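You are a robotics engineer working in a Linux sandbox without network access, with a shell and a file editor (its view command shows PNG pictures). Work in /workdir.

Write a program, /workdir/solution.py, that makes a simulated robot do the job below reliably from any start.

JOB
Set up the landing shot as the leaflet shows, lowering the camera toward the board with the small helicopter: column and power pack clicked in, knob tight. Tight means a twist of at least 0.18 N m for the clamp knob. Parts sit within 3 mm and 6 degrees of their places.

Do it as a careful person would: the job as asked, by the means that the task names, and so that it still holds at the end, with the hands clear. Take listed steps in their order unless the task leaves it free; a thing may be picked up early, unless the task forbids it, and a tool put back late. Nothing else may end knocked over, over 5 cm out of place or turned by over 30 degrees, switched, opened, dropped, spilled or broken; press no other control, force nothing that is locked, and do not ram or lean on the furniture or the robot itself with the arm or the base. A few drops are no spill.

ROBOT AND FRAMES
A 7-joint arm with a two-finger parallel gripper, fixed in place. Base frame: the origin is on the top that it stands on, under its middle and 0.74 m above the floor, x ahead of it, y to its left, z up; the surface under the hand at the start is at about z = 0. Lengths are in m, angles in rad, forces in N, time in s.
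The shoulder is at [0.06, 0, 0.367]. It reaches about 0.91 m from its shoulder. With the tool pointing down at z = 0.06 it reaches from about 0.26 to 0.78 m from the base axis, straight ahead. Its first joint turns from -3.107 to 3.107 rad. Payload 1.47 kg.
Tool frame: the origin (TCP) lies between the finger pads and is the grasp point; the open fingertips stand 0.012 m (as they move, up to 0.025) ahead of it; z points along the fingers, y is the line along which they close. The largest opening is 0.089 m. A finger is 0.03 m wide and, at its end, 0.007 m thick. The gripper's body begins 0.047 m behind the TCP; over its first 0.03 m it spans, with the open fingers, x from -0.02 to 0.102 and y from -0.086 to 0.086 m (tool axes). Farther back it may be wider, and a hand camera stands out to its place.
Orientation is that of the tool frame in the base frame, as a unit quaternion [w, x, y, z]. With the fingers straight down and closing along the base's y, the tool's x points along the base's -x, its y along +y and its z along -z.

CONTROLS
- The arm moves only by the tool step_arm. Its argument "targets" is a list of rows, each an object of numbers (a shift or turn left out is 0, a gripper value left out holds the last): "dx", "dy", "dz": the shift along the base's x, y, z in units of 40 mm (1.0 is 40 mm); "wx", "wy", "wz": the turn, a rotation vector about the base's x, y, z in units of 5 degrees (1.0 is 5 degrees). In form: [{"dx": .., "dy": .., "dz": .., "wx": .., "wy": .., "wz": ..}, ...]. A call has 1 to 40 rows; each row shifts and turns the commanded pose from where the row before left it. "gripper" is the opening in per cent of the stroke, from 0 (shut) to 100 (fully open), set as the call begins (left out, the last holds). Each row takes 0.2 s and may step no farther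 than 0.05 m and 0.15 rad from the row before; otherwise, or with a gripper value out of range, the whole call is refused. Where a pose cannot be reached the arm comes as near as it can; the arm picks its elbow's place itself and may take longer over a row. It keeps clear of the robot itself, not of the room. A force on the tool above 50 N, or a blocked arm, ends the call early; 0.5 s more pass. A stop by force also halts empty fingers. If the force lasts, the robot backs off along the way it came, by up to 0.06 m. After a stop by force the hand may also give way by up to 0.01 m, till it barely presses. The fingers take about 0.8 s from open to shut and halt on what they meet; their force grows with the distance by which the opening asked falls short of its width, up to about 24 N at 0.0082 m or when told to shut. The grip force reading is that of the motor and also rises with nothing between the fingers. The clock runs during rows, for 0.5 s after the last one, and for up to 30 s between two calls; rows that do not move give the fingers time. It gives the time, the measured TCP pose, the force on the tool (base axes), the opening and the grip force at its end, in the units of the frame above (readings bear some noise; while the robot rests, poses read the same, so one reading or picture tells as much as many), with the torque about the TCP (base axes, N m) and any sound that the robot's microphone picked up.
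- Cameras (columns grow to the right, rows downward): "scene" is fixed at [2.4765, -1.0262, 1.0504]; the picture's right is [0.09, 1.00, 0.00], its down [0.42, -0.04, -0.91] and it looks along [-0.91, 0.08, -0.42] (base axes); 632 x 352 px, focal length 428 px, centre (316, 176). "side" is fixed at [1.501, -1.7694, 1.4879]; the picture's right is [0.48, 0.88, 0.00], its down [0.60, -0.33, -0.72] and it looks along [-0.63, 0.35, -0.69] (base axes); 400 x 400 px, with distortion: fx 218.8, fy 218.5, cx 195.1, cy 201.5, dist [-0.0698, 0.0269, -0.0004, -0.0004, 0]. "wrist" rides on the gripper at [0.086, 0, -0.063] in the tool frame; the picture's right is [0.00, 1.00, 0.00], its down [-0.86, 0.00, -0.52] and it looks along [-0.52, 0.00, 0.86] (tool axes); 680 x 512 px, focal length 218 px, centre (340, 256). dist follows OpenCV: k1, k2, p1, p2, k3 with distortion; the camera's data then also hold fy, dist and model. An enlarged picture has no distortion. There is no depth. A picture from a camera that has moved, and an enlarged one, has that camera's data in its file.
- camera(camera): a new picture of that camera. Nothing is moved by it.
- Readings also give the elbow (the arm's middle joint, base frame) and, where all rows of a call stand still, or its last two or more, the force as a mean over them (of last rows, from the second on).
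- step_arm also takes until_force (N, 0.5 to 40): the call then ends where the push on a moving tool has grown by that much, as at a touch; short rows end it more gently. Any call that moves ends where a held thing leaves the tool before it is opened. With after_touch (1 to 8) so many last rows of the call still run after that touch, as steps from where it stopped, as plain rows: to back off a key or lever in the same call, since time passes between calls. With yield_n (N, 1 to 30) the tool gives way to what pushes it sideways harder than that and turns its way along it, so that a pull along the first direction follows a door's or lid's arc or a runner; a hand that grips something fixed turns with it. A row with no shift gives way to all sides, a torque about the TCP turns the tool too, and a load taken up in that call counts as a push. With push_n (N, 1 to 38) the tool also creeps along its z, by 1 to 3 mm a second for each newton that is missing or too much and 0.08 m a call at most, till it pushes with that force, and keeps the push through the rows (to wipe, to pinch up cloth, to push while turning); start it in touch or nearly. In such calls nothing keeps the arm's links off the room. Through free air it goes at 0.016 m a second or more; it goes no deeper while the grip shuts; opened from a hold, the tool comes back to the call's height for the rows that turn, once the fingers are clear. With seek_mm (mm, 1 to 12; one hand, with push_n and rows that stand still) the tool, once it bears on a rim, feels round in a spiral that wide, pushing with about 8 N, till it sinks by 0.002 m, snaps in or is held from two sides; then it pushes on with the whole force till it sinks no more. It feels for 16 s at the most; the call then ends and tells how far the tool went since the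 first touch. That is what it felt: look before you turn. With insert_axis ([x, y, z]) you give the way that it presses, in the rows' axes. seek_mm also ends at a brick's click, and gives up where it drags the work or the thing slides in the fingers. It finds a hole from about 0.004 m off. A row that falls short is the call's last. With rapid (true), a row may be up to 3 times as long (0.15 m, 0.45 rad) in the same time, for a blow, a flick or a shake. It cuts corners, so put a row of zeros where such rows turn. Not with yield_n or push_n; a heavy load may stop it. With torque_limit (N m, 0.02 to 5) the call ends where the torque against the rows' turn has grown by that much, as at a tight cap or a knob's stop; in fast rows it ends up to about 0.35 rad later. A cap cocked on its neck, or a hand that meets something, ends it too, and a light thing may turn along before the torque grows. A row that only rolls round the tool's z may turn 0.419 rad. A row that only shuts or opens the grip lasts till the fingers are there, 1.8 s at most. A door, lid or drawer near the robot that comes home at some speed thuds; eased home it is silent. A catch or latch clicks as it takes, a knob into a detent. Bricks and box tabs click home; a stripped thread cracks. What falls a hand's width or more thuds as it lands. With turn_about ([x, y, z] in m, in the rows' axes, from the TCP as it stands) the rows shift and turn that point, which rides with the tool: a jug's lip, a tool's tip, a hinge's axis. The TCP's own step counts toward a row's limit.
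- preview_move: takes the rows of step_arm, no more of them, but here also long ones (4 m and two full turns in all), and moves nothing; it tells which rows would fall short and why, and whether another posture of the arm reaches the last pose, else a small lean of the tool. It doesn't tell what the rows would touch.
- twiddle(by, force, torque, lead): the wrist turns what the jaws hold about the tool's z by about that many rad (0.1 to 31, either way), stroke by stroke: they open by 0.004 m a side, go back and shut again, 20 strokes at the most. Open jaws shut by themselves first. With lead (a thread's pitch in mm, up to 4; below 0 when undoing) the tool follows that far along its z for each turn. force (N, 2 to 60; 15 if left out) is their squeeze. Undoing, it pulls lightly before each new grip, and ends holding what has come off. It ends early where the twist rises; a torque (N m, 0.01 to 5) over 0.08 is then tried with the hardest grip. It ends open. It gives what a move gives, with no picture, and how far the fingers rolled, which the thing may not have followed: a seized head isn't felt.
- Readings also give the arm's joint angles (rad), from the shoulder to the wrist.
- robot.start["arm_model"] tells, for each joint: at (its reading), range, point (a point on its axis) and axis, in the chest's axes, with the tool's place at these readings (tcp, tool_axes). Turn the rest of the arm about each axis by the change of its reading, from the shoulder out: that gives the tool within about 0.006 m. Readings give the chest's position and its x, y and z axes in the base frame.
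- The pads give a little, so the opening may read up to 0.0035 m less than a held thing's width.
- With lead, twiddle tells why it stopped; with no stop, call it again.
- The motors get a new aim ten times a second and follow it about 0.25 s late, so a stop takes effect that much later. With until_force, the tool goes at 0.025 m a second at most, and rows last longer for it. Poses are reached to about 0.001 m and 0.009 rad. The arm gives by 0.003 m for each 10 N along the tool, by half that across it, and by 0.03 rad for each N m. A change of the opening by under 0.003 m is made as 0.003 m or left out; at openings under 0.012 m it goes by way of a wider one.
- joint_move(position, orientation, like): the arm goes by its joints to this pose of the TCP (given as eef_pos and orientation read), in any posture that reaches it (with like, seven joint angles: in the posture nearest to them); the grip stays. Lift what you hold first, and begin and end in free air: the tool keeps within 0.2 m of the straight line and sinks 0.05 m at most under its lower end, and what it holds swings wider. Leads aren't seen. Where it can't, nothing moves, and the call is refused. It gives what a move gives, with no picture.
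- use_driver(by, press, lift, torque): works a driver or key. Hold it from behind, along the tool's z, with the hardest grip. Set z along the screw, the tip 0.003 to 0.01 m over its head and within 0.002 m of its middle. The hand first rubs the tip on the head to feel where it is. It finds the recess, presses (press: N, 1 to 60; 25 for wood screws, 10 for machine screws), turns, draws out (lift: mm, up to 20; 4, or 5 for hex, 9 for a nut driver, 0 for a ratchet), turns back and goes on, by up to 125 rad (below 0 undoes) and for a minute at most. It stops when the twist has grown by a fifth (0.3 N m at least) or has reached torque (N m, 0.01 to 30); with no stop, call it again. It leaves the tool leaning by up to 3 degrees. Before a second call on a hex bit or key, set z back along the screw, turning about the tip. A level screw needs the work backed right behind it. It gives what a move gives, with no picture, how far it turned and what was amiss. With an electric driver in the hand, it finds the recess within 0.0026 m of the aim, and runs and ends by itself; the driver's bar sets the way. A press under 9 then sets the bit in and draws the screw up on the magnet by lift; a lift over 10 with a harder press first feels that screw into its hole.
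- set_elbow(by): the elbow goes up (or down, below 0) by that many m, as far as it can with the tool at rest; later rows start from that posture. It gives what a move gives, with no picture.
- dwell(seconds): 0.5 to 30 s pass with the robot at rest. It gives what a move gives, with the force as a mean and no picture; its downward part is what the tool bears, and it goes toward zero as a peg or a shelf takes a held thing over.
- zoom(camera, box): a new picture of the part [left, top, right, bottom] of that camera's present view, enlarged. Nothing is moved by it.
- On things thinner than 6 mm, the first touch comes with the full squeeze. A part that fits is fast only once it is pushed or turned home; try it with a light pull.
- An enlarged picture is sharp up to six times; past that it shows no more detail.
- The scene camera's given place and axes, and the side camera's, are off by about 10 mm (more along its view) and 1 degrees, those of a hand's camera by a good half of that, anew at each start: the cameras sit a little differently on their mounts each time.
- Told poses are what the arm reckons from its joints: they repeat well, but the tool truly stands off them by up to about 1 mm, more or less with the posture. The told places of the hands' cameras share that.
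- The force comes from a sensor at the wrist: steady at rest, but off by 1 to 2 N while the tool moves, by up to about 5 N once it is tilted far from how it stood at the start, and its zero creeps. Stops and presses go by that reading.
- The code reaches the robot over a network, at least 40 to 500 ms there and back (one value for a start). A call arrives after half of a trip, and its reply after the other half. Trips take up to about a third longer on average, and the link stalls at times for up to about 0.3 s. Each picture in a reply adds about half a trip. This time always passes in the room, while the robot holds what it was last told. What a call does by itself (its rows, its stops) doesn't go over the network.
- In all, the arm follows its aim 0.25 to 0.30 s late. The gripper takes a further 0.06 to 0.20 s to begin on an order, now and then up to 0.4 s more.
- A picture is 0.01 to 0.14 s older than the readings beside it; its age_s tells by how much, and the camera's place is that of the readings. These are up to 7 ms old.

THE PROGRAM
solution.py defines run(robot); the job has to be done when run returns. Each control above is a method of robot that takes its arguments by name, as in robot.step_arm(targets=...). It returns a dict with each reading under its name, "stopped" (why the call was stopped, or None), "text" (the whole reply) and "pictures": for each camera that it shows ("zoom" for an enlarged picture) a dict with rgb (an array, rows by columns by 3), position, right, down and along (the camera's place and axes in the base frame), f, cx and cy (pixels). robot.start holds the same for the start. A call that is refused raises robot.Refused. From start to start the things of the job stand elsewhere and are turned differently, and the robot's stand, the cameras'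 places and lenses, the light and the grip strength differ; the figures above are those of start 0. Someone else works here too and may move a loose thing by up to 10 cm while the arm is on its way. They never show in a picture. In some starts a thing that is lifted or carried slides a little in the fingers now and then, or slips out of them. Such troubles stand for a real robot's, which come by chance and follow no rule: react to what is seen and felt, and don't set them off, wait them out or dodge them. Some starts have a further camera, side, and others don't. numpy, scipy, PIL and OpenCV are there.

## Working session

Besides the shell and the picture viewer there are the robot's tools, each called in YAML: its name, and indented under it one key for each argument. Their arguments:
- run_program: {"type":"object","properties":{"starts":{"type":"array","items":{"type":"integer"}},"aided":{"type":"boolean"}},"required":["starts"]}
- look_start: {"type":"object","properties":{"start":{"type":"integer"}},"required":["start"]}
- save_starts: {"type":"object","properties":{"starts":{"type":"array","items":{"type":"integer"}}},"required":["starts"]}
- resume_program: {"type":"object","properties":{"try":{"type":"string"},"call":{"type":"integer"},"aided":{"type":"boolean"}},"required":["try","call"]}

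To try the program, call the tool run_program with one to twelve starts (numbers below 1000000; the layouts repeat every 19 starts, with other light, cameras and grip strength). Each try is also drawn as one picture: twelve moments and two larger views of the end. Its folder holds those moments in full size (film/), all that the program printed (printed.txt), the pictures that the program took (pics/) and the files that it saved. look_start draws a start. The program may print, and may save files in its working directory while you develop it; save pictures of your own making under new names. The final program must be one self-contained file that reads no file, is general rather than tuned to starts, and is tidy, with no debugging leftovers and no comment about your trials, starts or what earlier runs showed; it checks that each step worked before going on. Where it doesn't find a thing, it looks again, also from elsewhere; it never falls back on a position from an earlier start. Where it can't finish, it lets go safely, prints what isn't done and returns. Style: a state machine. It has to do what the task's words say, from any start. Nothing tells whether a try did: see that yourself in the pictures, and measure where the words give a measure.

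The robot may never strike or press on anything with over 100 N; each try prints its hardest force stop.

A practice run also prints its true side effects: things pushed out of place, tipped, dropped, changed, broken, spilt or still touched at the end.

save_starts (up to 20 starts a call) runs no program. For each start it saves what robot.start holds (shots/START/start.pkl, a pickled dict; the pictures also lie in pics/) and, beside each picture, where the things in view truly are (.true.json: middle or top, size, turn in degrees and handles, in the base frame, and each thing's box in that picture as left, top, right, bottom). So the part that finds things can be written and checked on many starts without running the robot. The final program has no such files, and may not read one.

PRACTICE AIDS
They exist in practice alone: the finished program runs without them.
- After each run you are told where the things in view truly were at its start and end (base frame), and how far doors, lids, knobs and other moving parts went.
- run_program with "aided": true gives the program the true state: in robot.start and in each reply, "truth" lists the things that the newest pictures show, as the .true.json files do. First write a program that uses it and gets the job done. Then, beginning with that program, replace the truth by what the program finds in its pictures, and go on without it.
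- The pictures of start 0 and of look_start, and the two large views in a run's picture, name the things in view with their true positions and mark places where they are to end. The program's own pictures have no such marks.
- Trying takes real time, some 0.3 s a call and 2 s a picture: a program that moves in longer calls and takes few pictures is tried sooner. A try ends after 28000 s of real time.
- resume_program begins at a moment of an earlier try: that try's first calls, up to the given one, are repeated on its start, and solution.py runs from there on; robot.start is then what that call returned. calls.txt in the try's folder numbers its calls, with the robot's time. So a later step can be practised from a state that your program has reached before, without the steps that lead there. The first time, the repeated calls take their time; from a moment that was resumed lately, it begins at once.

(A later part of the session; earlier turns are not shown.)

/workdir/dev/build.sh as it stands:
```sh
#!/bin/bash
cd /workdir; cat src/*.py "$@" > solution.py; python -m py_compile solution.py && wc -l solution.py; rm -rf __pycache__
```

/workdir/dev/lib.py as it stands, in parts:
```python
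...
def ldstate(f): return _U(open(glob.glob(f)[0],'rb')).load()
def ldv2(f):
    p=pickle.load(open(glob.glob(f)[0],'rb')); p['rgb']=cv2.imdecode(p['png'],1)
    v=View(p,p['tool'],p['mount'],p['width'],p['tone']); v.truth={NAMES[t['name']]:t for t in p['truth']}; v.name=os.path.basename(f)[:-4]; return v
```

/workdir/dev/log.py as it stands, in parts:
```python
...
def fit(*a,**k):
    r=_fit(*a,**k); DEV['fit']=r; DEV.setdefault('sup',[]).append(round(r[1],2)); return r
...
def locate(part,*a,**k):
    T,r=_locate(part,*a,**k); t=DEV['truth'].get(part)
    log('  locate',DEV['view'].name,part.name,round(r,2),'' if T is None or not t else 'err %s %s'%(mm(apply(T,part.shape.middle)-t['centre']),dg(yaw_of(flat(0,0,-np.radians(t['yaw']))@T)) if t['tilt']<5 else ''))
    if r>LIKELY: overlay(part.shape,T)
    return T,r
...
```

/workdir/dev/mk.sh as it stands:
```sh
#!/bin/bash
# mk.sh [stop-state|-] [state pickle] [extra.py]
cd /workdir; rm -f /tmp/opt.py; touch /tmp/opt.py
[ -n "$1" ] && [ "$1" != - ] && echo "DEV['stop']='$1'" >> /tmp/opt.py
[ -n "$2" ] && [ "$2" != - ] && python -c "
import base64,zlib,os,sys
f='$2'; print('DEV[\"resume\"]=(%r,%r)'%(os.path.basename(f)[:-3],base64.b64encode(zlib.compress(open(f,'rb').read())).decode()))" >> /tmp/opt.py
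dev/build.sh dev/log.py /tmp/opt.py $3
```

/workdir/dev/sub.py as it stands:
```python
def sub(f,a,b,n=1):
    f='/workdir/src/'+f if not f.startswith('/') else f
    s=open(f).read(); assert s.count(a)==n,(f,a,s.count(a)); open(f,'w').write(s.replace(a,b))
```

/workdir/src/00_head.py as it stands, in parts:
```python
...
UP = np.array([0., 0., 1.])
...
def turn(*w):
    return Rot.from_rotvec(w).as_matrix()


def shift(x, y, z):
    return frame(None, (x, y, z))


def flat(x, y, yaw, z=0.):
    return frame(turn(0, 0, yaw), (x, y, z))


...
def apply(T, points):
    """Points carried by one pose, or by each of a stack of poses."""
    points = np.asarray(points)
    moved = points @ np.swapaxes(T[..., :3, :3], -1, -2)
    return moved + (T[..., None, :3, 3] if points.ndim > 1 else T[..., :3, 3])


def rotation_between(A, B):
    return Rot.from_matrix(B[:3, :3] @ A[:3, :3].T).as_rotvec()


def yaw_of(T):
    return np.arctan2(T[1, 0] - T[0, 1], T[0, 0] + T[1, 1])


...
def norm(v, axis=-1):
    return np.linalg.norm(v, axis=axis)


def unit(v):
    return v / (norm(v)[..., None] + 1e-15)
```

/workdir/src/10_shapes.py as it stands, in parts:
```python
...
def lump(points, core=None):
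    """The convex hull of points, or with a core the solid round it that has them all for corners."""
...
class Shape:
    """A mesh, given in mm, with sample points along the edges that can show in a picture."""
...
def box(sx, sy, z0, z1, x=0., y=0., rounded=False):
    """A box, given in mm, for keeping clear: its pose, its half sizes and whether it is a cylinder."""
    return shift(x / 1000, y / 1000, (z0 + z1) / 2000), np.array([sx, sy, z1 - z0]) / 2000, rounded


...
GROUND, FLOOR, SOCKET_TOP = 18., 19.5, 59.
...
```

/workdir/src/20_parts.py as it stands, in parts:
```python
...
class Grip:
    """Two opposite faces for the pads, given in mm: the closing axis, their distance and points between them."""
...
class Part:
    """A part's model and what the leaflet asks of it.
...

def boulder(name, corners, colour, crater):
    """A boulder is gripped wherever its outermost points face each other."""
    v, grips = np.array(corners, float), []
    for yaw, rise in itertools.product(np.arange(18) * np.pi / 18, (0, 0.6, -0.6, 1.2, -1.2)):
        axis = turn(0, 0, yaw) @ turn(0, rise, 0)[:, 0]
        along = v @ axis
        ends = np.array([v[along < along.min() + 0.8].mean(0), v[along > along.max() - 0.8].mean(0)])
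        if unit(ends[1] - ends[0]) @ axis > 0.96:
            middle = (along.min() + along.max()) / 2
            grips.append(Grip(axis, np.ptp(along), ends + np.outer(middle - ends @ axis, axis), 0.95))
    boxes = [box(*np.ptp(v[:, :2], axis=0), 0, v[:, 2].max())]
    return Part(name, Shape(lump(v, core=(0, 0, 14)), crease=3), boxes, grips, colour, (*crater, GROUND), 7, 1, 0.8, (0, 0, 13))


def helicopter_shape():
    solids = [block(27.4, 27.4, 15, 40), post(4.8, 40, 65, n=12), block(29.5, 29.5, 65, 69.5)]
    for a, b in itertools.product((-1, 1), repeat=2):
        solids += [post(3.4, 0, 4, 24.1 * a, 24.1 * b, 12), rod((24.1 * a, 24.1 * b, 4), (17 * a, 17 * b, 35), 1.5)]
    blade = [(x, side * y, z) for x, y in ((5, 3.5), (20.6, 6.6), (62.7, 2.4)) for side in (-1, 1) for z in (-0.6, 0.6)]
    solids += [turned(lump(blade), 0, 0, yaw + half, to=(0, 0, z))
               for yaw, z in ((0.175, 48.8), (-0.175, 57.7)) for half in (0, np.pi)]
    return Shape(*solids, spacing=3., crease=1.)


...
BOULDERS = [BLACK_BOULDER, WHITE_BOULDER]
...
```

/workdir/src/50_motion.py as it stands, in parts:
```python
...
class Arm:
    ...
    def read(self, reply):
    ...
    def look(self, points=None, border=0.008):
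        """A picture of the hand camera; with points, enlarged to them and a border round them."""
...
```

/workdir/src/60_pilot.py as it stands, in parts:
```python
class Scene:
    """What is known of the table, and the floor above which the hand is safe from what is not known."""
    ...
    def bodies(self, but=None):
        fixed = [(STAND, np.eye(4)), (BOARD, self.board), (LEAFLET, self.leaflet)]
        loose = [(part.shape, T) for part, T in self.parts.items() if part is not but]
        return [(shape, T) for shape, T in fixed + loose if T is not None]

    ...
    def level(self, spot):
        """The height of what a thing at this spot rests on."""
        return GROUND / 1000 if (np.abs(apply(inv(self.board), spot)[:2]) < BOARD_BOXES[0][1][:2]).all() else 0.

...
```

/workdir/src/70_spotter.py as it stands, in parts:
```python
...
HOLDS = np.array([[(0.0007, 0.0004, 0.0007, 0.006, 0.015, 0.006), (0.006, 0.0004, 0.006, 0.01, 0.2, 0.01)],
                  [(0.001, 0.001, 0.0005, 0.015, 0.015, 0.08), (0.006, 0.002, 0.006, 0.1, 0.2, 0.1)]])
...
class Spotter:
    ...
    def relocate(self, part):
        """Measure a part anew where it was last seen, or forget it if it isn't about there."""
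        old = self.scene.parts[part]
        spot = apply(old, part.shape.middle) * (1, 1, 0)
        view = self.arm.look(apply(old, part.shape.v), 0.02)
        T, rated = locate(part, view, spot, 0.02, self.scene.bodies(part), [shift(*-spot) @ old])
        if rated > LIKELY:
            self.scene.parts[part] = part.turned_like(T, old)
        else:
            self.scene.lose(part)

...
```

```bash
cd /workdir && python - <<'E'
exec(open('/workdir/dev/lib.py').read())
np.set_printoptions(precision=0,linewidth=250)
for p in BOULDERS:
    P=1000*np.vstack([p.shape.points,p.shape.v])
    for yaw in np.arange(0,180,7.5):
        ax=turn(0,0,np.radians(yaw))[:,0]; u=np.cross(UP,ax); out='%s %5.1f w %.1f'%(p.name[:5],yaw,np.ptp(P@ax))
        for z in (10,13,16): out+=' %4.1f'%np.ptp(P[P[:,2]>z]@ax)
        for tol in (.7,1.5):
            al=P@ax; A,B=P[al<al.min()+tol],P[al>al.max()-tol]
            d=unit(B[None]-A[:,None])@ax; h=np.minimum(A[:,None,2],B[None,:,2])*(d>.965)
            i,j=np.unravel_index(h.argmax(),h.shape); out+=' | h %4.1f u %3.0f %3.0f ang %2.0f'%(h.max(),A[i]@u,B[j]@u,np.degrees(np.arccos(d.max())))
        print(out)
E
```

```text
black   0.0 w 41.9 41.9 41.9 41.5 | h  0.0 u  -9   7 ang 19 | h 18.4 u  -4   2 ang  1
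black   7.5 w 43.9 43.9 43.9 43.4 | h 16.8 u  -5   5 ang 13 | h 17.8 u  -3   6 ang  7
black  15.0 w 45.2 45.2 45.2 44.8 | h 16.8 u  -2   3 ang  7 | h 17.5 u  -1   5 ang  2
black  22.5 w 45.8 45.8 45.8 45.5 | h 16.8 u   1   2 ang  6 | h 17.5 u   2   2 ang  1
black  30.0 w 45.5 45.5 45.5 45.3 | h 17.0 u   1  -1 ang  7 | h 17.6 u   1  -1 ang  4
black  37.5 w 44.5 44.5 44.5 44.4 | h 17.3 u   3  -3 ang 12 | h 17.6 u   4  -2 ang  8
black  45.0 w 42.8 42.8 42.8 42.8 | h 15.4 u   1  -6 ang 15 | h 17.8 u   3  -2 ang  9
black  52.5 w 41.0 41.0 41.0 40.8 | h 16.9 u   2  -5 ang 11 | h 18.1 u   4   1 ang  8
black  60.0 w 39.1 39.1 39.1 39.0 | h 16.9 u   5  -1 ang  7 | h 17.8 u   1  -4 ang  1
black  67.5 w 38.7 38.7 38.7 38.7 | h 17.4 u   1  -4 ang  9 | h 17.8 u   4  -5 ang  3
black  75.0 w 37.7 37.7 37.7 37.7 | h 17.4 u   4  -5 ang 10 | h 18.8 u   2  -6 ang  3
black  82.5 w 36.1 36.1 36.1 36.1 | h 18.0 u  -1  -8 ang  5 | h 19.4 u   4  -3 ang  1
black  90.0 w 36.3 36.3 36.1 36.0 | h 18.0 u   2  -3 ang  4 | h 19.3 u  -2   4 ang  1
black  97.5 w 36.3 36.3 36.1 35.8 | h 17.6 u  -2   3 ang  7 | h 21.0 u  -4   4 ang  1
black 105.0 w 36.0 36.0 35.9 35.8 | h 21.0 u  -2   1 ang  1 | h 21.9 u  -3   1 ang  1
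black 112.5 w 35.3 35.3 35.3 35.3 | h 21.9 u  -1  -1 ang  2 | h 24.0 u  -2   1 ang  1
black 120.0 w 34.5 34.5 34.5 34.5 | h 23.8 u  -2  -1 ang  1 | h 24.8 u  -4   1 ang  1
black 127.5 w 33.4 33.3 33.3 33.3 | h 24.8 u  -2  -1 ang  1 | h 25.9 u  -4   1 ang  0
black 135.0 w 34.5 34.3 34.0 33.9 | h 16.9 u   3   8 ang 14 | h 25.6 u  -0  -0 ang  0
black 142.5 w 36.0 35.9 35.7 35.6 | h  0.0 u  -6   2 ang 16 | h 22.9 u   2   4 ang  6
black 150.0 w 36.9 36.9 36.8 36.7 | h 22.2 u  -4   3 ang 11 | h 22.9 u  -4   2 ang  4
black 157.5 w 38.0 38.0 37.8 37.5 | h 19.0 u  -1   3 ang  7 | h 22.2 u  -3   1 ang  3
black 165.0 w 38.6 38.6 38.2 37.7 | h 15.2 u   0   2 ang  3 | h 20.9 u  -1  -0 ang  1
black 172.5 w 39.3 39.3 39.3 39.0 | h 17.8 u   0   8 ang  1 | h 20.3 u   2   1 ang  1
white   0.0 w 42.2 40.5 39.6 38.4 | h  0.0 u  14  -3 ang 17 | h  5.5 u   9   3 ang 13
white   7.5 w 40.2 37.9 37.6 36.3 | h  0.0 u  16  -3 ang 21 | h  7.1 u   3  -3 ang 15
white  15.0 w 38.0 37.1 37.1 35.9 | h  5.5 u  -6  -2 ang  4 | h 15.0 u   2  10 ang  1
white  22.5 w 38.7 38.5 38.1 36.5 | h 13.6 u   2   7 ang  5 | h 16.5 u   4   6 ang  0
white  30.0 w 39.9 39.3 38.5 36.4 | h 10.8 u   1   4 ang  6 | h 13.6 u   4   4 ang  0
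white  37.5 w 40.3 39.4 38.7 35.6 | h  9.6 u   1   1 ang  3 | h 12.0 u   0  -1 ang  0
white  45.0 w 40.7 39.1 38.3 35.1 | h  8.6 u   3   1 ang  4 | h  9.6 u   3  -0 ang  1
white  52.5 w 40.3 38.3 37.3 34.3 | h  6.6 u   3  -3 ang  6 | h  8.7 u   3  -3 ang  5
white  60.0 w 39.4 37.2 35.8 32.9 | h  6.2 u  -1  -6 ang  5 | h  8.8 u  -7  -6 ang  1
white  67.5 w 38.0 36.7 34.8 32.7 | h  9.3 u  -5  -9 ang  0 | h 11.0 u  -6 -10 ang  0
white  75.0 w 37.2 36.1 34.2 32.0 | h  9.3 u  -3 -11 ang  1 | h 11.0 u  -3 -11 ang  1
white  82.5 w 36.7 34.8 33.3 30.7 | h  9.9 u  -6 -13 ang  0 | h 11.8 u  -6 -14 ang  0
white  90.0 w 36.3 34.4 33.0 30.5 | h  8.9 u  -3   7 ang  1 | h 10.7 u  -3 -11 ang  0
white  97.5 w 37.7 36.4 35.5 32.8 | h  9.9 u  -1   8 ang 12 | h 10.3 u  -1   8 ang  1
white 105.0 w 39.6 39.0 37.5 35.0 | h  9.9 u   2  11 ang 13 | h 11.8 u   1  11 ang  6
white 112.5 w 41.2 41.2 39.9 37.3 | h  9.9 u  -0  10 ang  8 | h 10.6 u  -4   7 ang  4
white 120.0 w 43.2 43.2 41.9 39.9 | h 11.9 u  -4   7 ang 11 | h 13.5 u  -3   8 ang  4
white 127.5 w 44.4 44.4 43.6 42.0 | h 12.8 u  -4   5 ang  6 | h 15.1 u  -6   5 ang  2
white 135.0 w 44.9 44.9 44.5 43.4 | h 15.7 u  -4   3 ang  3 | h 16.9 u  -6   5 ang  1
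white 142.5 w 45.2 45.0 45.0 44.2 | h 16.9 u  -3  -0 ang  0 | h 18.2 u  -3   2 ang  0
white 150.0 w 45.9 45.5 45.2 44.4 | h 14.0 u  -1  -1 ang  0 | h 16.9 u  -1  -1 ang  0
white 157.5 w 45.8 45.2 44.8 44.0 | h 10.2 u   0  -5 ang  7 | h 16.9 u   2  -4 ang  5
white 165.0 w 44.9 44.2 43.6 42.8 | h  8.3 u   2  -8 ang 10 | h 14.0 u   4  -8 ang  4
white 172.5 w 43.5 42.4 41.8 40.9 | h  7.0 u  -2 -11 ang 11 | h 11.6 u   2  -8 ang  6
```

```bash
cd /workdir && python - <<'E'
s=open('src/20_parts.py').read()
i=s.index("def boulder("); j=s.index("def helicopter_shape")
s=s[:i]+'''def boulder(name, corners, colour, crater):
    """A boulder is gripped where its outermost points face each other, with the pads well past the highest pair."""
    shape, grips = Shape(lump(corners, core=(0, 0, 14)), crease=3), []
    points, margin = 1000 * shape.points, 3.5 * np.vstack([np.eye(3), -np.eye(3)])
    for rise, count in ((0, 9), (0.5, 6), (-0.5, 6), (1.1, 3), (-1.1, 3), (np.pi / 2, 1)):
        for axis in (turn(0, 0, k * np.pi / count) @ turn(0, rise, 0)[:, 0] for k in range(count)):
            along = points @ axis
            near, far = points[along < along.min() + 1.5], points[along > along.max() - 1.5]
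            pairs = np.array(list(itertools.product(near, far)))
            pairs = pairs[unit(pairs[:, 1] - pairs[:, 0]) @ axis > 0.97]
            if len(pairs):
                pair = pairs[pairs[..., 2].min(1).argmax()]
                grips.append(Grip(axis, np.ptp(along) - 1, pair.mean(0) + margin, 0.95))
    boxes = [box(*np.ptp(points[:, :2], axis=0), 0, points[:, 2].max())]
    return Part(name, shape, boxes, grips, colour, (*crater, GROUND), 7, 1, 0.8, (0, 0, 13))


'''+s[j:]
open('src/20_parts.py','w').write(s)
E
cat > dev/t6.py <<'E'
exec(open('/workdir/dev/lib.py').read())
np.set_printoptions(precision=1)
class O: pass
def err(T,p,t): return '%s %s'%(1000*(apply(T,p.shape.middle*[0,0,0]+[0,0,.015] if p in BOULDERS else p.shape.middle)-t['centre']),np.degrees(yaw_of(flat(0,0,-np.radians(t['yaw']))@T)).round(1))
for run in sys.argv[2:]:
  for f in sorted(glob.glob(f'/workdir/runs/{run}/s*_carry_*{sys.argv[1]}*.pk')):
    s=ldstate(f); p=s['pilot']['held']; sc=Scene(); vars(sc).update(s['scene'])
    for vf in sorted(glob.glob(f'/workdir/runs/{run}/v*_carry_{p.name.replace(" ","-")}.pkl')+glob.glob(f'/workdir/runs/{run}/v*_align_{p.name.replace(" ","-")}.pkl')):
        v=ldv2(vf); g=v.tool@s['pilot']['anchor']; t=v.truth[p]; out=f'{run[4:]} {v.name[:14]} prior '+err(g,p,t)
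        for sig in HOLDS[int(p in BOULDERS)]:
            T,sup=fit(p.shape,g,[v],sig,0.005,sc.bodies(),v.tool@shift(0,0,.008),p.blur); out+=' | %.2f '%sup+err(T,p,t)+' t%.1f'%np.degrees(norm(rotation_between(g,T)[:2]))
        print(out)
E
python dev/t6.py boulder 023_start1 023_start2 023_start3
```

```text
start1 v023_carry_bla prior [ 0.7  1.  -0.4] 0.6 | 0.85 [ 0.9  0.9 -0.1] 0.3 t0.1 | 0.86 [0.8 0.8 0.1] -0.0 t0.8
start1 v024_align_bla prior [ 0.7  0.4 -0.3] 1.2 | 0.86 [ 0.9  0.3 -0.1] 1.1 t0.2 | 0.87 [ 0.9  0.3 -0. ] 0.4 t1.0
start1 v025_align_bla prior [0.5 0.7 0.1] 1.2 | 0.82 [0.6 0.6 0.5] 0.8 t0.2 | 0.84 [0.4 0.4 0.7] 1.1 t1.2
start1 v031_carry_whi prior [-0.4  0.2 -0.7] -0.1 | 0.82 [-1.   0.3 -0.6] 0.0 t0.2 | 0.85 [-0.8  0.4 -0.4] 1.0 t1.7
start1 v032_align_whi prior [-0.2  0.8 -0.3] 0.2 | 0.83 [-0.5  1.2 -0.2] 1.0 t0.1 | 0.85 [-0.4  1.2 -0. ] 1.7 t1.3
start1 v033_align_whi prior [ 0.3  1.2 -0.1] 0.2 | 0.84 [-0.   1.8  0.1] 0.4 t0.2 | 0.88 [0.1 1.8 0.3] 1.5 t2.0
start2 v025_carry_bla prior [-0.1  0.1 -0.1] 0.1 | 0.74 [ 0.  -0.3 -0.2] 0.2 t0.1 | 0.75 [-0.3 -0.2 -0.6] 0.6 t1.1
start2 v026_align_bla prior [ 0.7 -1.1  0.7] -0.5 | 0.86 [ 0.8 -1.5  0.6] -0.5 t0.1 | 0.85 [ 0.8 -1.5  0.6] -0.5 t0.3
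start2 v027_align_bla prior [ 0.7 -0.   0.2] -0.2 | 0.85 [ 0.8 -0.5  0.2] -0.3 t0.0 | 0.85 [ 0.9 -0.6  0.3] -0.4 t0.1
start3 v031_carry_bla prior [ 0.2  0.8 -0.3] -1.0 | 0.61 [-0.   0.3 -0. ] -0.6 t0.2 | 0.63 [-0.1  0.2 -0.1] 0.3 t0.6
start3 v032_align_bla prior [0.3 0.6 1.1] 1.7 | 0.66 [0.3 0.2 1.1] 2.2 t0.9 | 0.78 [-0.1  0.1  0.6] 1.0 t3.8
start3 v033_align_bla prior [1.1 1.1 0.6] 0.5 | 0.69 [1.2 0.7 0.6] 0.9 t0.9 | 0.82 [0.7 0.6 0.1] -0.1 t3.9
```

```bash
cd /workdir && python - <<'E'
exec(open('dev/sub.py').read())
sub('70_spotter.py','''        T, rated = locate(part, view, spot, 0.02, self.scene.bodies(part), [shift(*-spot) @ old])
''','''        stances = [shift(*-spot) @ old] + part.stances * (part in self.pilot.handled and part not in self.pilot.stood)
        T, rated = locate(part, view, spot, 0.02, self.scene.bodies(part), stances)
''') if 0 else None
sub('70_spotter.py','''        spot = apply(old, part.shape.middle) * (1, 1, 0)
        view = self.arm.look(apply(old, part.shape.v), 0.02)
        T, rated = locate(part, view, spot, 0.02, self.scene.bodies(part), [shift(*-spot) @ old])
''','''        spot = apply(old, part.balance) * (1, 1, 0)
        spot[2] = self.scene.level(spot)
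        stances = [shift(*-spot) @ old] + part.stances * (part in self.pilot.handled)
        view = self.arm.look(apply(old, part.shape.v), 0.02)
        T, rated = locate(part, view, spot, 0.02, self.scene.bodies(part), stances)
''')
E
dev/mk.sh - -
```

```text
1921 solution.py
```

run_program:
  starts: [2,3,5,6,7,8]
  aided: true

```text
start 2: the program ran to its end; ended at 864 s after 397 calls; force stops 0; side effects: none; picture: runs/026_start2/film.png
truly, at the start (base frame, m): black boulder middle [0.321, -0.074, 0.015], turned -19.0 degrees; white boulder middle [0.195, -0.058, 0.015], turned 33.0 degrees; small helicopter middle [0.398, -0.023, 0.035], turned 130.0 degrees; camera bracket middle [0.822, -0.262, 0.009], turned -43.0 degrees; ring lamp middle [0.536, -0.452, 0.017], turned 4.0 degrees; descent camera middle [0.365, -0.284, 0.038], turned -63.0 degrees; column middle [0.264, -0.235, 0.015], turned 73.0 degrees; clamp knob middle [0.665, -0.303, 0.009], turned -109.0 degrees; power pack middle [0.617, -0.156, 0.01], turned -45.0 degrees; camera rig leaflet middle [0.665, -0.012, 0.133], turned -46.0 degrees
truly, at the end (base frame, m): black boulder middle [0.377, -0.164, 0.033], turned -45.0 degrees; white boulder middle [0.539, -0.25, 0.033], turned -44.0 degrees; small helicopter middle [0.449, -0.215, 0.053], turned 135.0 degrees; camera bracket middle [0.482, -0.183, 0.167], turned -45.0 degrees; ring lamp middle [0.449, -0.215, 0.171], turned 18.0 degrees; descent camera middle [0.449, -0.215, 0.194], turned -46.0 degrees; column middle [0.523, -0.141, 0.104], turned 135.0 degrees; clamp knob middle [0.523, -0.141, 0.185], turned -109.0 degrees; power pack middle [0.449, -0.215, 0.235], turned 134.0 degrees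; camera rig leaflet middle [0.665, -0.012, 0.133], turned -46.0 degrees
The landing shot is set up.
end t 858.8 calls 391 cpu 80 troubles 0

start 3: the program ran to its end; ended at 751 s after 422 calls; force stops 0; side effects: none; picture: runs/026_start3/film.png
truly, at the start (base frame, m): black boulder middle [0.26, 0.067, 0.015], turned -11.0 degrees; white boulder middle [0.226, -0.011, 0.015], turned 47.0 degrees; small helicopter middle [0.249, 0.185, 0.035], turned 97.0 degrees; camera bracket middle [0.676, -0.005, 0.009], turned -169.0 degrees; ring lamp middle [0.696, 0.159, 0.017], turned 142.0 degrees; descent camera middle [0.595, 0.036, 0.038], turned 84.0 degrees; column middle [0.111, 0.277, 0.015], turned -157.0 degrees; clamp knob middle [0.374, -0.013, 0.009], turned -158.0 degrees; power pack middle [0.341, 0.048, 0.01], turned 12.0 degrees
truly, at the end (base frame, m): black boulder middle [0.332, 0.149, 0.033], turned -1.0 degrees; white boulder middle [0.509, 0.204, 0.033], turned -2.0 degrees; small helicopter middle [0.42, 0.165, 0.053], turned 0.0 degrees; camera bracket middle [0.42, 0.211, 0.167], turned 0.0 degrees; ring lamp middle [0.421, 0.165, 0.171], turned 158.0 degrees; descent camera middle [0.421, 0.165, 0.194], turned 180.0 degrees; column middle [0.42, 0.27, 0.104], turned 0.0 degrees; clamp knob middle [0.42, 0.27, 0.185], turned -141.0 degrees; power pack middle [0.421, 0.165, 0.235], turned 180.0 degrees; camera rig leaflet middle [0.507, 0.443, 0.133], turned 1.0 degrees
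pick: the hand met something
pick: the fingers missed the column
pick: the fingers missed the column
The landing shot is set up.
end t 749.1 calls 418 cpu 84 troubles 3

start 5: the program ran to its end; ended at 710 s after 371 calls; force stops 1, the hardest at 50 N; side effects: none; picture: runs/026_start5/film.png
truly, at the start (base frame, m): black boulder middle [0.199, -0.258, 0.015], turned 13.0 degrees; small helicopter middle [0.289, -0.09, 0.035], turned -47.0 degrees; camera bracket middle [0.808, -0.287, 0.009], turned -3.0 degrees; ring lamp middle [0.763, -0.43, 0.017], turned -48.0 degrees; descent camera middle [0.551, -0.448, 0.038], turned 154.0 degrees; column middle [0.373, 0.128, 0.015], turned -164.0 degrees; clamp knob middle [0.543, -0.36, 0.009], turned -23.0 degrees; power pack middle [0.35, -0.381, 0.01], turned -82.0 degrees; camera rig leaflet middle [0.66, -0.004, 0.133], turned -45.0 degrees
truly, at the end (base frame, m): black boulder middle [0.376, -0.166, 0.033], turned -46.0 degrees; white boulder middle [0.539, -0.249, 0.033], turned -44.0 degrees; small helicopter middle [0.449, -0.216, 0.053], turned -45.0 degrees; camera bracket middle [0.482, -0.183, 0.167], turned -45.0 degrees; ring lamp middle [0.45, -0.216, 0.171], turned 96.0 degrees; descent camera middle [0.45, -0.216, 0.194], turned 134.0 degrees; column middle [0.523, -0.141, 0.104], turned 135.0 degrees; clamp knob middle [0.523, -0.141, 0.185], turned -22.0 degrees; power pack middle [0.45, -0.216, 0.235], turned 135.0 degrees; camera rig leaflet middle [0.66, -0.004, 0.133], turned -45.0 degrees
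The landing shot is set up.
end t 707.7 calls 367 cpu 84 troubles 0

start 6: the program ran to its end; ended at 862 s after 380 calls; force stops 0; side effects: none; picture: runs/026_start6/film.png
truly, at the start (base frame, m): black boulder middle [0.379, -0.031, 0.015], turned 27.0 degrees; white boulder middle [0.169, -0.007, 0.015], turned 55.0 degrees; small helicopter middle [0.19, 0.195, 0.035], turned -26.0 degrees; camera bracket middle [0.762, 0.076, 0.009], turned -175.0 degrees; ring lamp middle [0.755, 0.203, 0.017], turned -157.0 degrees; descent camera middle [0.873, 0.205, 0.038], turned -85.0 degrees; column middle [0.456, 0.062, 0.015], turned 4.0 degrees; clamp knob middle [0.645, 0.001, 0.009], turned -96.0 degrees; power pack middle [0.64, 0.307, 0.01], turned -74.0 degrees
truly, at the end (base frame, m): black boulder middle [0.384, 0.15, 0.033], turned 0.0 degrees; white boulder middle [0.558, 0.204, 0.033], turned 1.0 degrees; small helicopter middle [0.471, 0.165, 0.053], turned 0.0 degrees; camera bracket middle [0.47, 0.211, 0.167], turned 0.0 degrees; ring lamp middle [0.471, 0.165, 0.171], turned -164.0 degrees; descent camera middle [0.471, 0.165, 0.194], turned 180.0 degrees; column middle [0.47, 0.27, 0.104], turned 180.0 degrees; clamp knob middle [0.47, 0.27, 0.185], turned -79.0 degrees; power pack middle [0.471, 0.165, 0.235], turned 180.0 degrees; camera rig leaflet middle [0.47, 0.464, 0.133], turned 0.0 degrees
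pick: the hand met something
approach: the lamp is out of reach
approach: the lamp is out of reach
approach: the lamp is out of reach
approach: the camera is out of reach
The landing shot is set up.
end t 855.0 calls 377 cpu 76 troubles 5

start 7: the program ran to its end; ended at 744 s after 374 calls; force stops 0; side effects: none; picture: runs/026_start7/film.png
truly, at the start (base frame, m): black boulder middle [0.254, 0.114, 0.015], turned 44.0 degrees; white boulder middle [0.105, 0.245, 0.015], turned 46.0 degrees; small helicopter middle [0.135, 0.408, 0.035], turned 104.0 degrees; camera bracket middle [0.7, 0.375, 0.009], turned -103.0 degrees; ring lamp middle [0.641, 0.173, 0.017], turned -87.0 degrees; descent camera middle [0.772, 0.276, 0.038], turned 111.0 degrees; column middle [0.328, 0.422, 0.015], turned 9.0 degrees; clamp knob middle [0.553, 0.147, 0.009], turned 93.0 degrees; power pack middle [0.785, 0.043, 0.01], turned -94.0 degrees; camera rig leaflet middle [0.47, 0.564, 0.133], turned 0.0 degrees
truly, at the end (base frame, m): black boulder middle [0.384, 0.25, 0.033], turned 1.0 degrees; white boulder middle [0.558, 0.305, 0.033], turned 1.0 degrees; small helicopter middle [0.471, 0.265, 0.053], turned 0.0 degrees; camera bracket middle [0.47, 0.311, 0.167], turned 0.0 degrees; ring lamp middle [0.47, 0.265, 0.171], turned -65.0 degrees; descent camera middle [0.47, 0.265, 0.194], turned -1.0 degrees; column middle [0.47, 0.37, 0.104], turned 180.0 degrees; clamp knob middle [0.47, 0.37, 0.185], turned 106.0 degrees; power pack middle [0.47, 0.265, 0.235], turned 179.0 degrees
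pick: the fingers missed the column
The landing shot is set up.
end t 741.1 calls 372 cpu 75 troubles 1

start 8: the program ran to its end; ended at 718 s after 344 calls; force stops 0; side effects: none; picture: runs/026_start8/film.png
truly, at the start (base frame, m): black boulder middle [0.272, 0.155, 0.015], turned -3.0 degrees; white boulder middle [0.263, 0.004, 0.015], turned 47.0 degrees; small helicopter middle [0.335, 0.331, 0.035], turned -64.0 degrees; camera bracket middle [0.829, 0.256, 0.009], turned 74.0 degrees; ring lamp middle [0.731, 0.091, 0.017], turned 44.0 degrees; descent camera middle [0.846, 0.08, 0.038], turned 76.0 degrees; column middle [0.414, 0.075, 0.015], turned -178.0 degrees; clamp knob middle [0.632, 0.038, 0.009], turned -179.0 degrees; power pack middle [0.72, 0.213, 0.01], turned 89.0 degrees
truly, at the end (base frame, m): black boulder middle [0.433, 0.201, 0.033], turned 0.0 degrees; white boulder middle [0.609, 0.254, 0.033], turned -1.0 degrees; small helicopter middle [0.521, 0.215, 0.053], turned -180.0 degrees; camera bracket middle [0.52, 0.261, 0.167], turned 0.0 degrees; ring lamp middle [0.521, 0.214, 0.171], turned 60.0 degrees; descent camera middle [0.521, 0.214, 0.194], turned 0.0 degrees; column middle [0.52, 0.32, 0.104], turned 180.0 degrees; clamp knob middle [0.52, 0.32, 0.185], turned -161.0 degrees; power pack middle [0.521, 0.214, 0.235], turned -180.0 degrees; camera rig leaflet middle [0.52, 0.513, 0.133], turned 0.0 degrees
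approach: the camera is out of reach
The landing shot is set up.
end t 714.5 calls 339 cpu 61 troubles 1
```

```bash
cd /workdir && ls && wc -l src/*.py && cat dev/build.sh dev/mk.sh dev/tr.sh && ls runs | tail -20
```

```text
dev
pics
runs
shots
solution.py
src
start0
   82 src/00_head.py
  160 src/10_shapes.py
  158 src/20_parts.py
  177 src/30_vision.py
  143 src/40_detect.py
  308 src/50_motion.py
  162 src/55_grasp.py
  171 src/60_pilot.py
  101 src/70_spotter.py
  340 src/90_job.py
 1802 total
#!/bin/bash
cd /workdir; cat src/*.py "$@" > solution.py; python -m py_compile solution.py && wc -l solution.py; rm -rf __pycache__
#!/bin/bash
# mk.sh [stop-state|-] [state pickle] [extra.py]
cd /workdir; rm -f /tmp/opt.py; touch /tmp/opt.py
[ -n "$1" ] && [ "$1" != - ] && echo "DEV['stop']='$1'" >> /tmp/opt.py
[ -n "$2" ] && [ "$2" != - ] && python -c "
import base64,zlib,os,sys
f='$2'; print('DEV[\"resume\"]=(%r,%r)'%(os.path.basename(f)[:-3],base64.b64encode(zlib.compress(open(f,'rb').read())).decode()))" >> /tmp/opt.py
dev/build.sh dev/log.py /tmp/opt.py $3
#!/bin/bash
# tr.sh run [from-pattern] [v]
f=$(ls -d /workdir/runs/$1*/trace.txt | head -1)
if [ -n "$3" ]; then awk "/$2/,0" $f | cut -c1-230; else awk "/${2:-==}/,0" $f | awk '!/^   #/ || /stopped|heard|push_n|twiddle/' | grep -v -E "^== (choose|check|release|approach|pick|carry|align)|locate.*survey" | cut -c1-200; fi
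015_start1
016_start1
017_start1
018_start1
019_start1
020_start1
021_start1
022_start1
023_start1
023_start2
023_start3
024_start1
024_start15
025_start1
026_start2
026_start3
026_start5
026_start6
026_start7
026_start8
```

```bash
cd /workdir && cat src/90_job.py
```

```text
# ----------------------------------------------------------------- the job
LOOKOUTS = [(0.25, -0.1), (0, -0.25), (-0.25, -0.1), (0, 0), (0.33, 0.1), (-0.33, 0.1), (0.3, -0.3), (-0.3, -0.3)]
SEARCH_HEIGHT = 0.18
HOVER = 0.008
SEATED = 0.003
PROUD = {COLUMN: 0.001, KNOB: 0.007, PACK: 0.0035}  # how high these rest till they are made fast
KNOB_TORQUE = 0.26
PUSHES = (8, 11, 14, 17, 20, 23, 26, 29, 32, 36)
SHIFT_TOLERANCE, TURN_TOLERANCE = 0.003, np.radians(6)
MOST_ATTEMPTS, MOST_TRIES, MOST_TROUBLES = 3, 12, 30


class Job:
    """The state machine: each state does one step, checks it and gives the next state."""

    def __init__(self, robot):
        self.robot, self.scene = robot, Scene()
        self.pilot = Pilot(robot, self.scene)
        self.arm, self.spotter = self.pilot.arm, Spotter(self.pilot)
        self.grasps = {part: Grasps(part, self.pilot.planner) for part in PARTS}
        self.done, self.tries, self.attempts, self.troubles, self.clicks = [], collections.Counter(), 0, 0, 0
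        self.part = self.grasp = self.width = self.stage = self.goal = None

    def run(self, state):
        while state is not None:
            try:
                state = state()
            except Trouble as trouble:
                print(f'{state.__name__}: {trouble}')
                self.troubles += 1
                state = (None if state == self.give_up else
                         self.recover if self.troubles < MOST_TROUBLES else self.give_up)
        missing = [part.name for part in PARTS if part not in self.done]
        print('Not done: ' + ', '.join(missing) if missing else 'The landing shot is set up.')

    # Getting to know the table
    def find_board(self):
        arm, tried = self.arm, []
        view = arm.look()
        for way in (0, 0.8, -0.8, 1.6, -1.6, 0.4, -0.4, None):
            spot, self.scene.board = find_board(view)
            if self.scene.board is not None:
                self.scene.floor = SEARCH_HEIGHT
                return self.calibrate
            if way is not None:
                self.pilot.face(apply(flat(0, 0, way), (0.48, 0, 0)) if spot is None else spot, 0.45, 0.3, tried[-2:])
                tried.append(arm.pose)
                view = arm.look()
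        raise Trouble('the board does not show')

    def calibrate(self):
        arm, scene, tried, views, seen = self.arm, self.scene, [], [], []
        for _ in range(10):
            self.pilot.face(scene.board[:3, 3], 0.3, 0.45, tried[-4:])
            tried.append(arm.pose)
            view = arm.look(apply(scene.board, BOARD.v), 0.03)
            T = place_board(view, scene.board[:3, 3] * (1, 1, 0))
            if T is not None:
                views.append(view)
                seen.append(fit(BOARD, T, [view], np.array([0.02] * 3 + [0.03] * 3), 0.003)[0])
            if len(views) >= 5:
                mount, board, miss = calibrate(views[-5:], seen[-5:], scene.board)
                if miss < 0.0015:
                    arm.mount, scene.board = mount, board
                    return self.find_leaflet
        raise Trouble('the views of the board disagree')

    def find_leaflet(self):
        scene, tried = self.scene, []
        for _ in range(4):
            self.pilot.face(apply(scene.board, (0, 0.2, 0.12)), 0.36, 0.8, tried)
            tried.append(self.arm.pose)
            scene.leaflet = place_leaflet(self.arm.look(), scene.board)
            if scene.leaflet is not None:
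                break
        return self.survey

    def survey(self):
        """Look over the table till every part is found, first where the lost ones were last."""
        scene, tried = self.scene, {}
        scene.floor = SEARCH_HEIGHT
        places = [scene.lost_at[part] * (1, 1, 0) for part in scene.missing() if part in scene.lost_at]
        places += [apply(scene.board, (*lookout, 0)) for lookout in LOOKOUTS]
        for thorough, (k, place) in itertools.product((False, True), enumerate(places)):
            if scene.missing():
                try:
                    self.pilot.face(place, 0.42, 0.2 + 0.3 * thorough, tried.get(k, ()))
                except Trouble:
                    continue
                tried[k] = [self.arm.pose]
                self.spotter.scan(thorough)
        if self.next_part() in scene.missing():
            raise Trouble(f'the {self.next_part().name} does not show')
        scene.floor = CARRY_HEIGHT
        return self.choose

    def next_part(self):
        return next((part for part in PARTS if part not in self.done), None)

    # Fetching a part
    def choose(self):
        """Plan how to take the next part."""
        scene = self.scene
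        self.done = [part for part in self.done if part in scene.parts]
        self.part = part = self.next_part()
        if part is None:
            return self.inspect
        if part not in scene.parts:
            return self.survey
        self.tries[part] += 1
        if self.tries[part] > MOST_TRIES:
            return self.give_up
        here = scene.parts[part]
        self.grasp, twin, self.stage = self.grasps[part].plan(here, scene.home(part), scene.boxes(part),
                                                              scene.free_spots(part, here[:3, 3]))
        scene.parts[part], self.width = here @ twin, self.grasps[part].widths[self.grasp]
        return self.approach

    def grasp_pose(self):
        return self.scene.parts[self.part] @ self.grasps[self.part].poses[self.grasp]

    def has_moved(self, planned):
        """Look at the part again; tells whether it is gone, or too far from where the plan had it."""
        part, scene = self.part, self.scene
        if part in scene.parts:
            self.spotter.relocate(part)
        return (part not in scene.parts or norm(self.grasp_pose()[:3, 3] - planned[:3, 3]) > 0.012
                or norm(rotation_between(self.grasp_pose(), planned)) > 0.2
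                or hand_gaps(self.grasp_pose()[None], self.width, LEAST_SLACK, scene.boxes(part))[0] < -0.001)

    def approach(self):
        """Go over the part and see that it and its neighbours are still there."""
        part, scene, tool = self.part, self.scene, self.grasp_pose()
        q, cost = self.grasps[part].postures(tool[None], scene.boxes(part), 0.06, near=self.arm.q)
        if np.isinf(cost[0]):
            raise Trouble(f'the {part.name} is out of reach')
        height = max(CARRY_HEIGHT, apply(scene.parts[part], part.shape.v)[:, 2].max() + 0.012)
        self.arm.set_opening(self.width + 0.022)
        self.pilot.travel(over(tool @ BACK_OFF, self.pilot.load(), 0, height), q[0])
        self.spotter.scan()
        return self.choose if self.has_moved(tool) else self.pick

    def pick(self):
        """Slide in round the part, grip it and lift it."""
        arm, pilot, part, tool = self.arm, self.pilot, self.part, self.grasp_pose()
        arm.set_opening(widest_opening(tool, self.width, self.scene.boxes(part)))
        arm.go_to(tool @ BACK_OFF)
        if self.has_moved(tool):
            pilot.rise()
            return self.choose
        tool = self.grasp_pose()
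        if not arm.can_move_to(tool):
            raise Trouble(f'the {part.name} is out of reach')
        arm.go_to(tool @ BACK_OFF)
        pilot.slide_to(tool)
        pilot.take(part, self.width)
        pilot.rise(0.03)
        self.attempts = 0
        return self.carry

    # Putting it in its place
    def carry(self):
        """Bring the part over its home, or over a place on the table where it can be taken anew."""
        pilot, part, scene = self.pilot, self.part, self.scene
        self.spotter.measure_held(self.look_at_held())
        hold, self.attempts = self.grasps[part].only(inv(pilot.in_hand), self.width), self.attempts + 1
        for at_home, goals in self.destinations():
            rise = (part.depth if at_home else 0.03) + 0.03
            cost = hold.rate(goals, scene.boxes(), rise)[0]
            if not at_home:
                cost[clearance(carried(goals, part.spheres), scene.boxes()) < 0.008] = np.inf
            if np.isfinite(cost).any():
                goals = goals[cost < cost.min() + 0.3]
                q, cost = hold.postures(goals @ hold.poses[0], scene.boxes(), rise, -1, self.arm.q)
                if np.isfinite(cost).any():
                    self.goal = goals[cost.argmin()]
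                    pilot.travel(over(self.goal @ hold.poses[0], pilot.load(), rise), q[cost.argmin()])
                    return self.align if at_home else self.set_down
        raise Trouble(f'there is no place for the {part.name} as it is held')

    def destinations(self):
        """Sets of poses for the held part, the most wanted first, and whether they are its home."""
        part, scene = self.part, self.scene
        if self.stage is not None:
            yield False, self.stage[None]
        elif self.attempts <= MOST_ATTEMPTS:
            yield True, scene.home(part) @ part.twins
        spots = scene.free_spots(part, self.arm.pose[:3, 3] * (1, 1, 0))
        for gap, stance in itertools.product((0, 0.004, 0.008), part.stances if spots else ()):
            yield False, np.array([flat(*spot[:2], yaw, gap) @ stance @ twin for spot in spots
                                   for yaw in np.arange(12) * np.pi / 6 for twin in part.twins])

    def look_at_held(self, *more):
        return self.arm.look(np.vstack([apply(self.arm.pose @ self.pilot.in_hand, self.part.shape.v), *more]))

    def set_down(self):
        """Stand the part on the table."""
        pilot = self.pilot
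        self.spotter.measure_held(self.look_at_held())
        tool = self.goal @ inv(pilot.in_hand)
        self.arm.go_to(shift(0, 0, 0.03) @ tool)
        if pilot.lower(tool[2, 3], 3) > 0.005:
            self.stage = None
            raise Trouble(f'something is under the {self.part.name}')
        pilot.release(shift(0, 0, -apply(self.goal, self.part.shape.v)[:, 2].min()) @ self.goal)
        return self.choose

    def align(self):
        """Hover over the seat, and line the part up with it by pictures that show both."""
        arm, pilot, part = self.arm, self.pilot, self.part
        for _ in range(4):
            view = self.look_at_held(apply(self.goal, circle(0.03, part.depth, n=8)))
            self.spotter.measure_held(view)
            seat = self.spotter.measure_seat(part, view, [(part.shape, arm.pose @ pilot.in_hand)])
            self.goal = self.goal if seat is None else part.turned_like(seat, self.goal)
            tool = self.goal @ inv(pilot.in_hand)
            if hand_gaps(tool[None], self.width, LEAST_SLACK, self.scene.boxes())[0] < -0.001:
                raise Trouble(f'the {part.name} has slid in the fingers')
            tool[2, 3] += part.depth + HOVER
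            near = norm(tool[:3, 3] - arm.aim[:3, 3]) < 0.002 and norm(rotation_between(tool, arm.aim)) < 0.03
            arm.go_to(tool, 0.008)
            if near:
                return self.seat
        raise Trouble(f'the {part.name} does not hold still')

    def seat(self):
        """Feel the part down into its seat, and round for the hole if it bears on the rim."""
        arm, pilot, part = self.arm, self.pilot, self.part
        level = (self.goal @ inv(pilot.in_hand))[2, 3] + PROUD.get(part, 0)
        self.clicks = arm.clicks
        left = pilot.lower(level, 3 if part in SCENERY else 5)
        if left > SEATED and part not in SCENERY:
            arm.step([{}] * 3, push_n=8, seek_mm=3, insert_axis=[0, 0, -1])
            left = arm.pose[2, 3] - level
        if left > SEATED + 0.002 * (part in SCENERY) or not pilot.is_holding():
            raise Trouble(f'the {part.name} does not go down')
        return self.tighten if part is KNOB else self.release

    def tighten(self):
        """Screw the knob down till it is tight."""
        arm = self.arm
        for _ in range(5):
            arm.read(arm.call('twiddle', by=20, force=15, torque=KNOB_TORQUE, lead=1.25))
            if arm.stopped:
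                break
        tight = 'rose to the torque' in str(arm.stopped)
        self.pilot.release(self.goal)
        if not tight:
            raise Trouble('the knob does not get tight')
        return self.check

    def release(self):
        self.pilot.release(self.goal)
        return self.press if self.part in (COLUMN, PACK) and self.arm.clicks == self.clicks else self.check

    def press(self):
        """Press the part home with the shut fingertips till it snaps in."""
        arm, pilot, part, scene = self.arm, self.pilot, self.part, self.scene
        top = apply(self.goal, (0, 0, part.shape.v[:, 2].max() + fingertip(0)))
        tools = np.array([frame(self.goal[:3, :3] @ turn(0, 0, yaw) @ turn(0, np.pi, 0), top)
                          for yaw in np.arange(8) * np.pi / 4])
        q, cost = self.grasps[part].postures(tools, scene.boxes(), 0, near=arm.q)
        gap = clearance(carried(tools, hand_spheres(0)[PAD_SPHERES:]), scene.boxes(part))
        cost += np.where(gap > 0.004, 2 * np.maximum(0, 1 - gap / 0.03), np.inf)
        if np.isinf(cost.min()):
            raise Trouble(f'the top of the {part.name} is out of reach')
        tool = tools[cost.argmin()]
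        pilot.travel(tool @ BACK_OFF, q[cost.argmin()])
        arm.set_opening(0)
        arm.go_to(shift(0, 0, 0.012) @ tool)
        if abs(pilot.lower(tool[2, 3] + PROUD[part], 4)) < 0.005:
            for force in PUSHES:
                if arm.clicks == self.clicks:
                    arm.step([{}] * 8, push_n=force)
        arm.go_to(tool @ BACK_OFF, 0.008)
        if arm.clicks == self.clicks:
            raise Trouble(f'the {part.name} did not snap in')
        return self.check

    # Checking
    def is_home(self, part, share):
        """Whether a part was seen at its home: within this share of the tolerances where it is free to stray."""
        scene = self.scene
        if part not in scene.parts or part.bearer not in (None, *scene.parts):
            return False
        T, home = scene.parts[part], scene.home(part)
        shifted = norm(T[:3, 3] - home[:3, 3]) / SHIFT_TOLERANCE
        turned_off = norm(rotation_between(T, home)) / TURN_TOLERANCE
        if part in SCENERY:
            return max(shifted, turned_off) < share
        return part in scene.fast or shifted < 1.5 and turned_off < (share if part is CAMERA else 1.5)

    def check(self):
        """See that the part sits as it should, and well within the tolerances."""
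        part, scene = self.part, self.scene
        parts = [BRACKET, KNOB] if part is KNOB else [part]
        if part in PROUD:
            scene.fast.update(parts)
        self.spotter.measure_placed(parts, apply(self.goal, part.shape.middle), 0.2, 2)
        if self.is_home(part, 0.6 if self.tries[part] < 6 else 0.9):
            self.done.append(part)
        return self.choose

    def inspect(self):
        """With the hand clear, see that nothing has been disturbed."""
        self.spotter.measure_placed(PARTS, apply(self.scene.board, (0, -0.02, 0.1)), 0.32, 3)
        self.done = [part for part in PARTS if part not in SCENERY or self.is_home(part, 1)]
        return self.choose if len(self.done) < len(PARTS) else None

    # Trouble
    def recover(self):
        """Get clear of things, then go on with what the hand holds, or look again."""
        arm, pilot, scene, part = self.arm, self.pilot, self.scene, self.part
        arm.rest()
        if scene.board is None or arm.mount is CAMERA_IN_TOOL:
            return self.find_board
        if pilot.is_holding():
            pilot.lift_out()
            return self.carry
        if pilot.held is not None:
            scene.lost_at[part], pilot.held = apply(arm.pose @ pilot.in_hand, part.balance), None
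        elif part in scene.parts and self.grasp is not None:
            self.grasps[part].shunned.append(self.grasp_pose())
        pilot.back_out()
        return self.survey

    def give_up(self):
        """Lower what the hand holds till it rests, and leave it."""
        arm, pilot = self.arm, self.pilot
        if pilot.is_holding():
            pilot.lower(arm.aim[2, 3] - lowest(arm.aim, pilot.load()), 3)
            pilot.release(arm.pose @ pilot.in_hand)
        pilot.back_out()


def run(robot):
    job = Job(robot)
    job.run(job.find_board)
```

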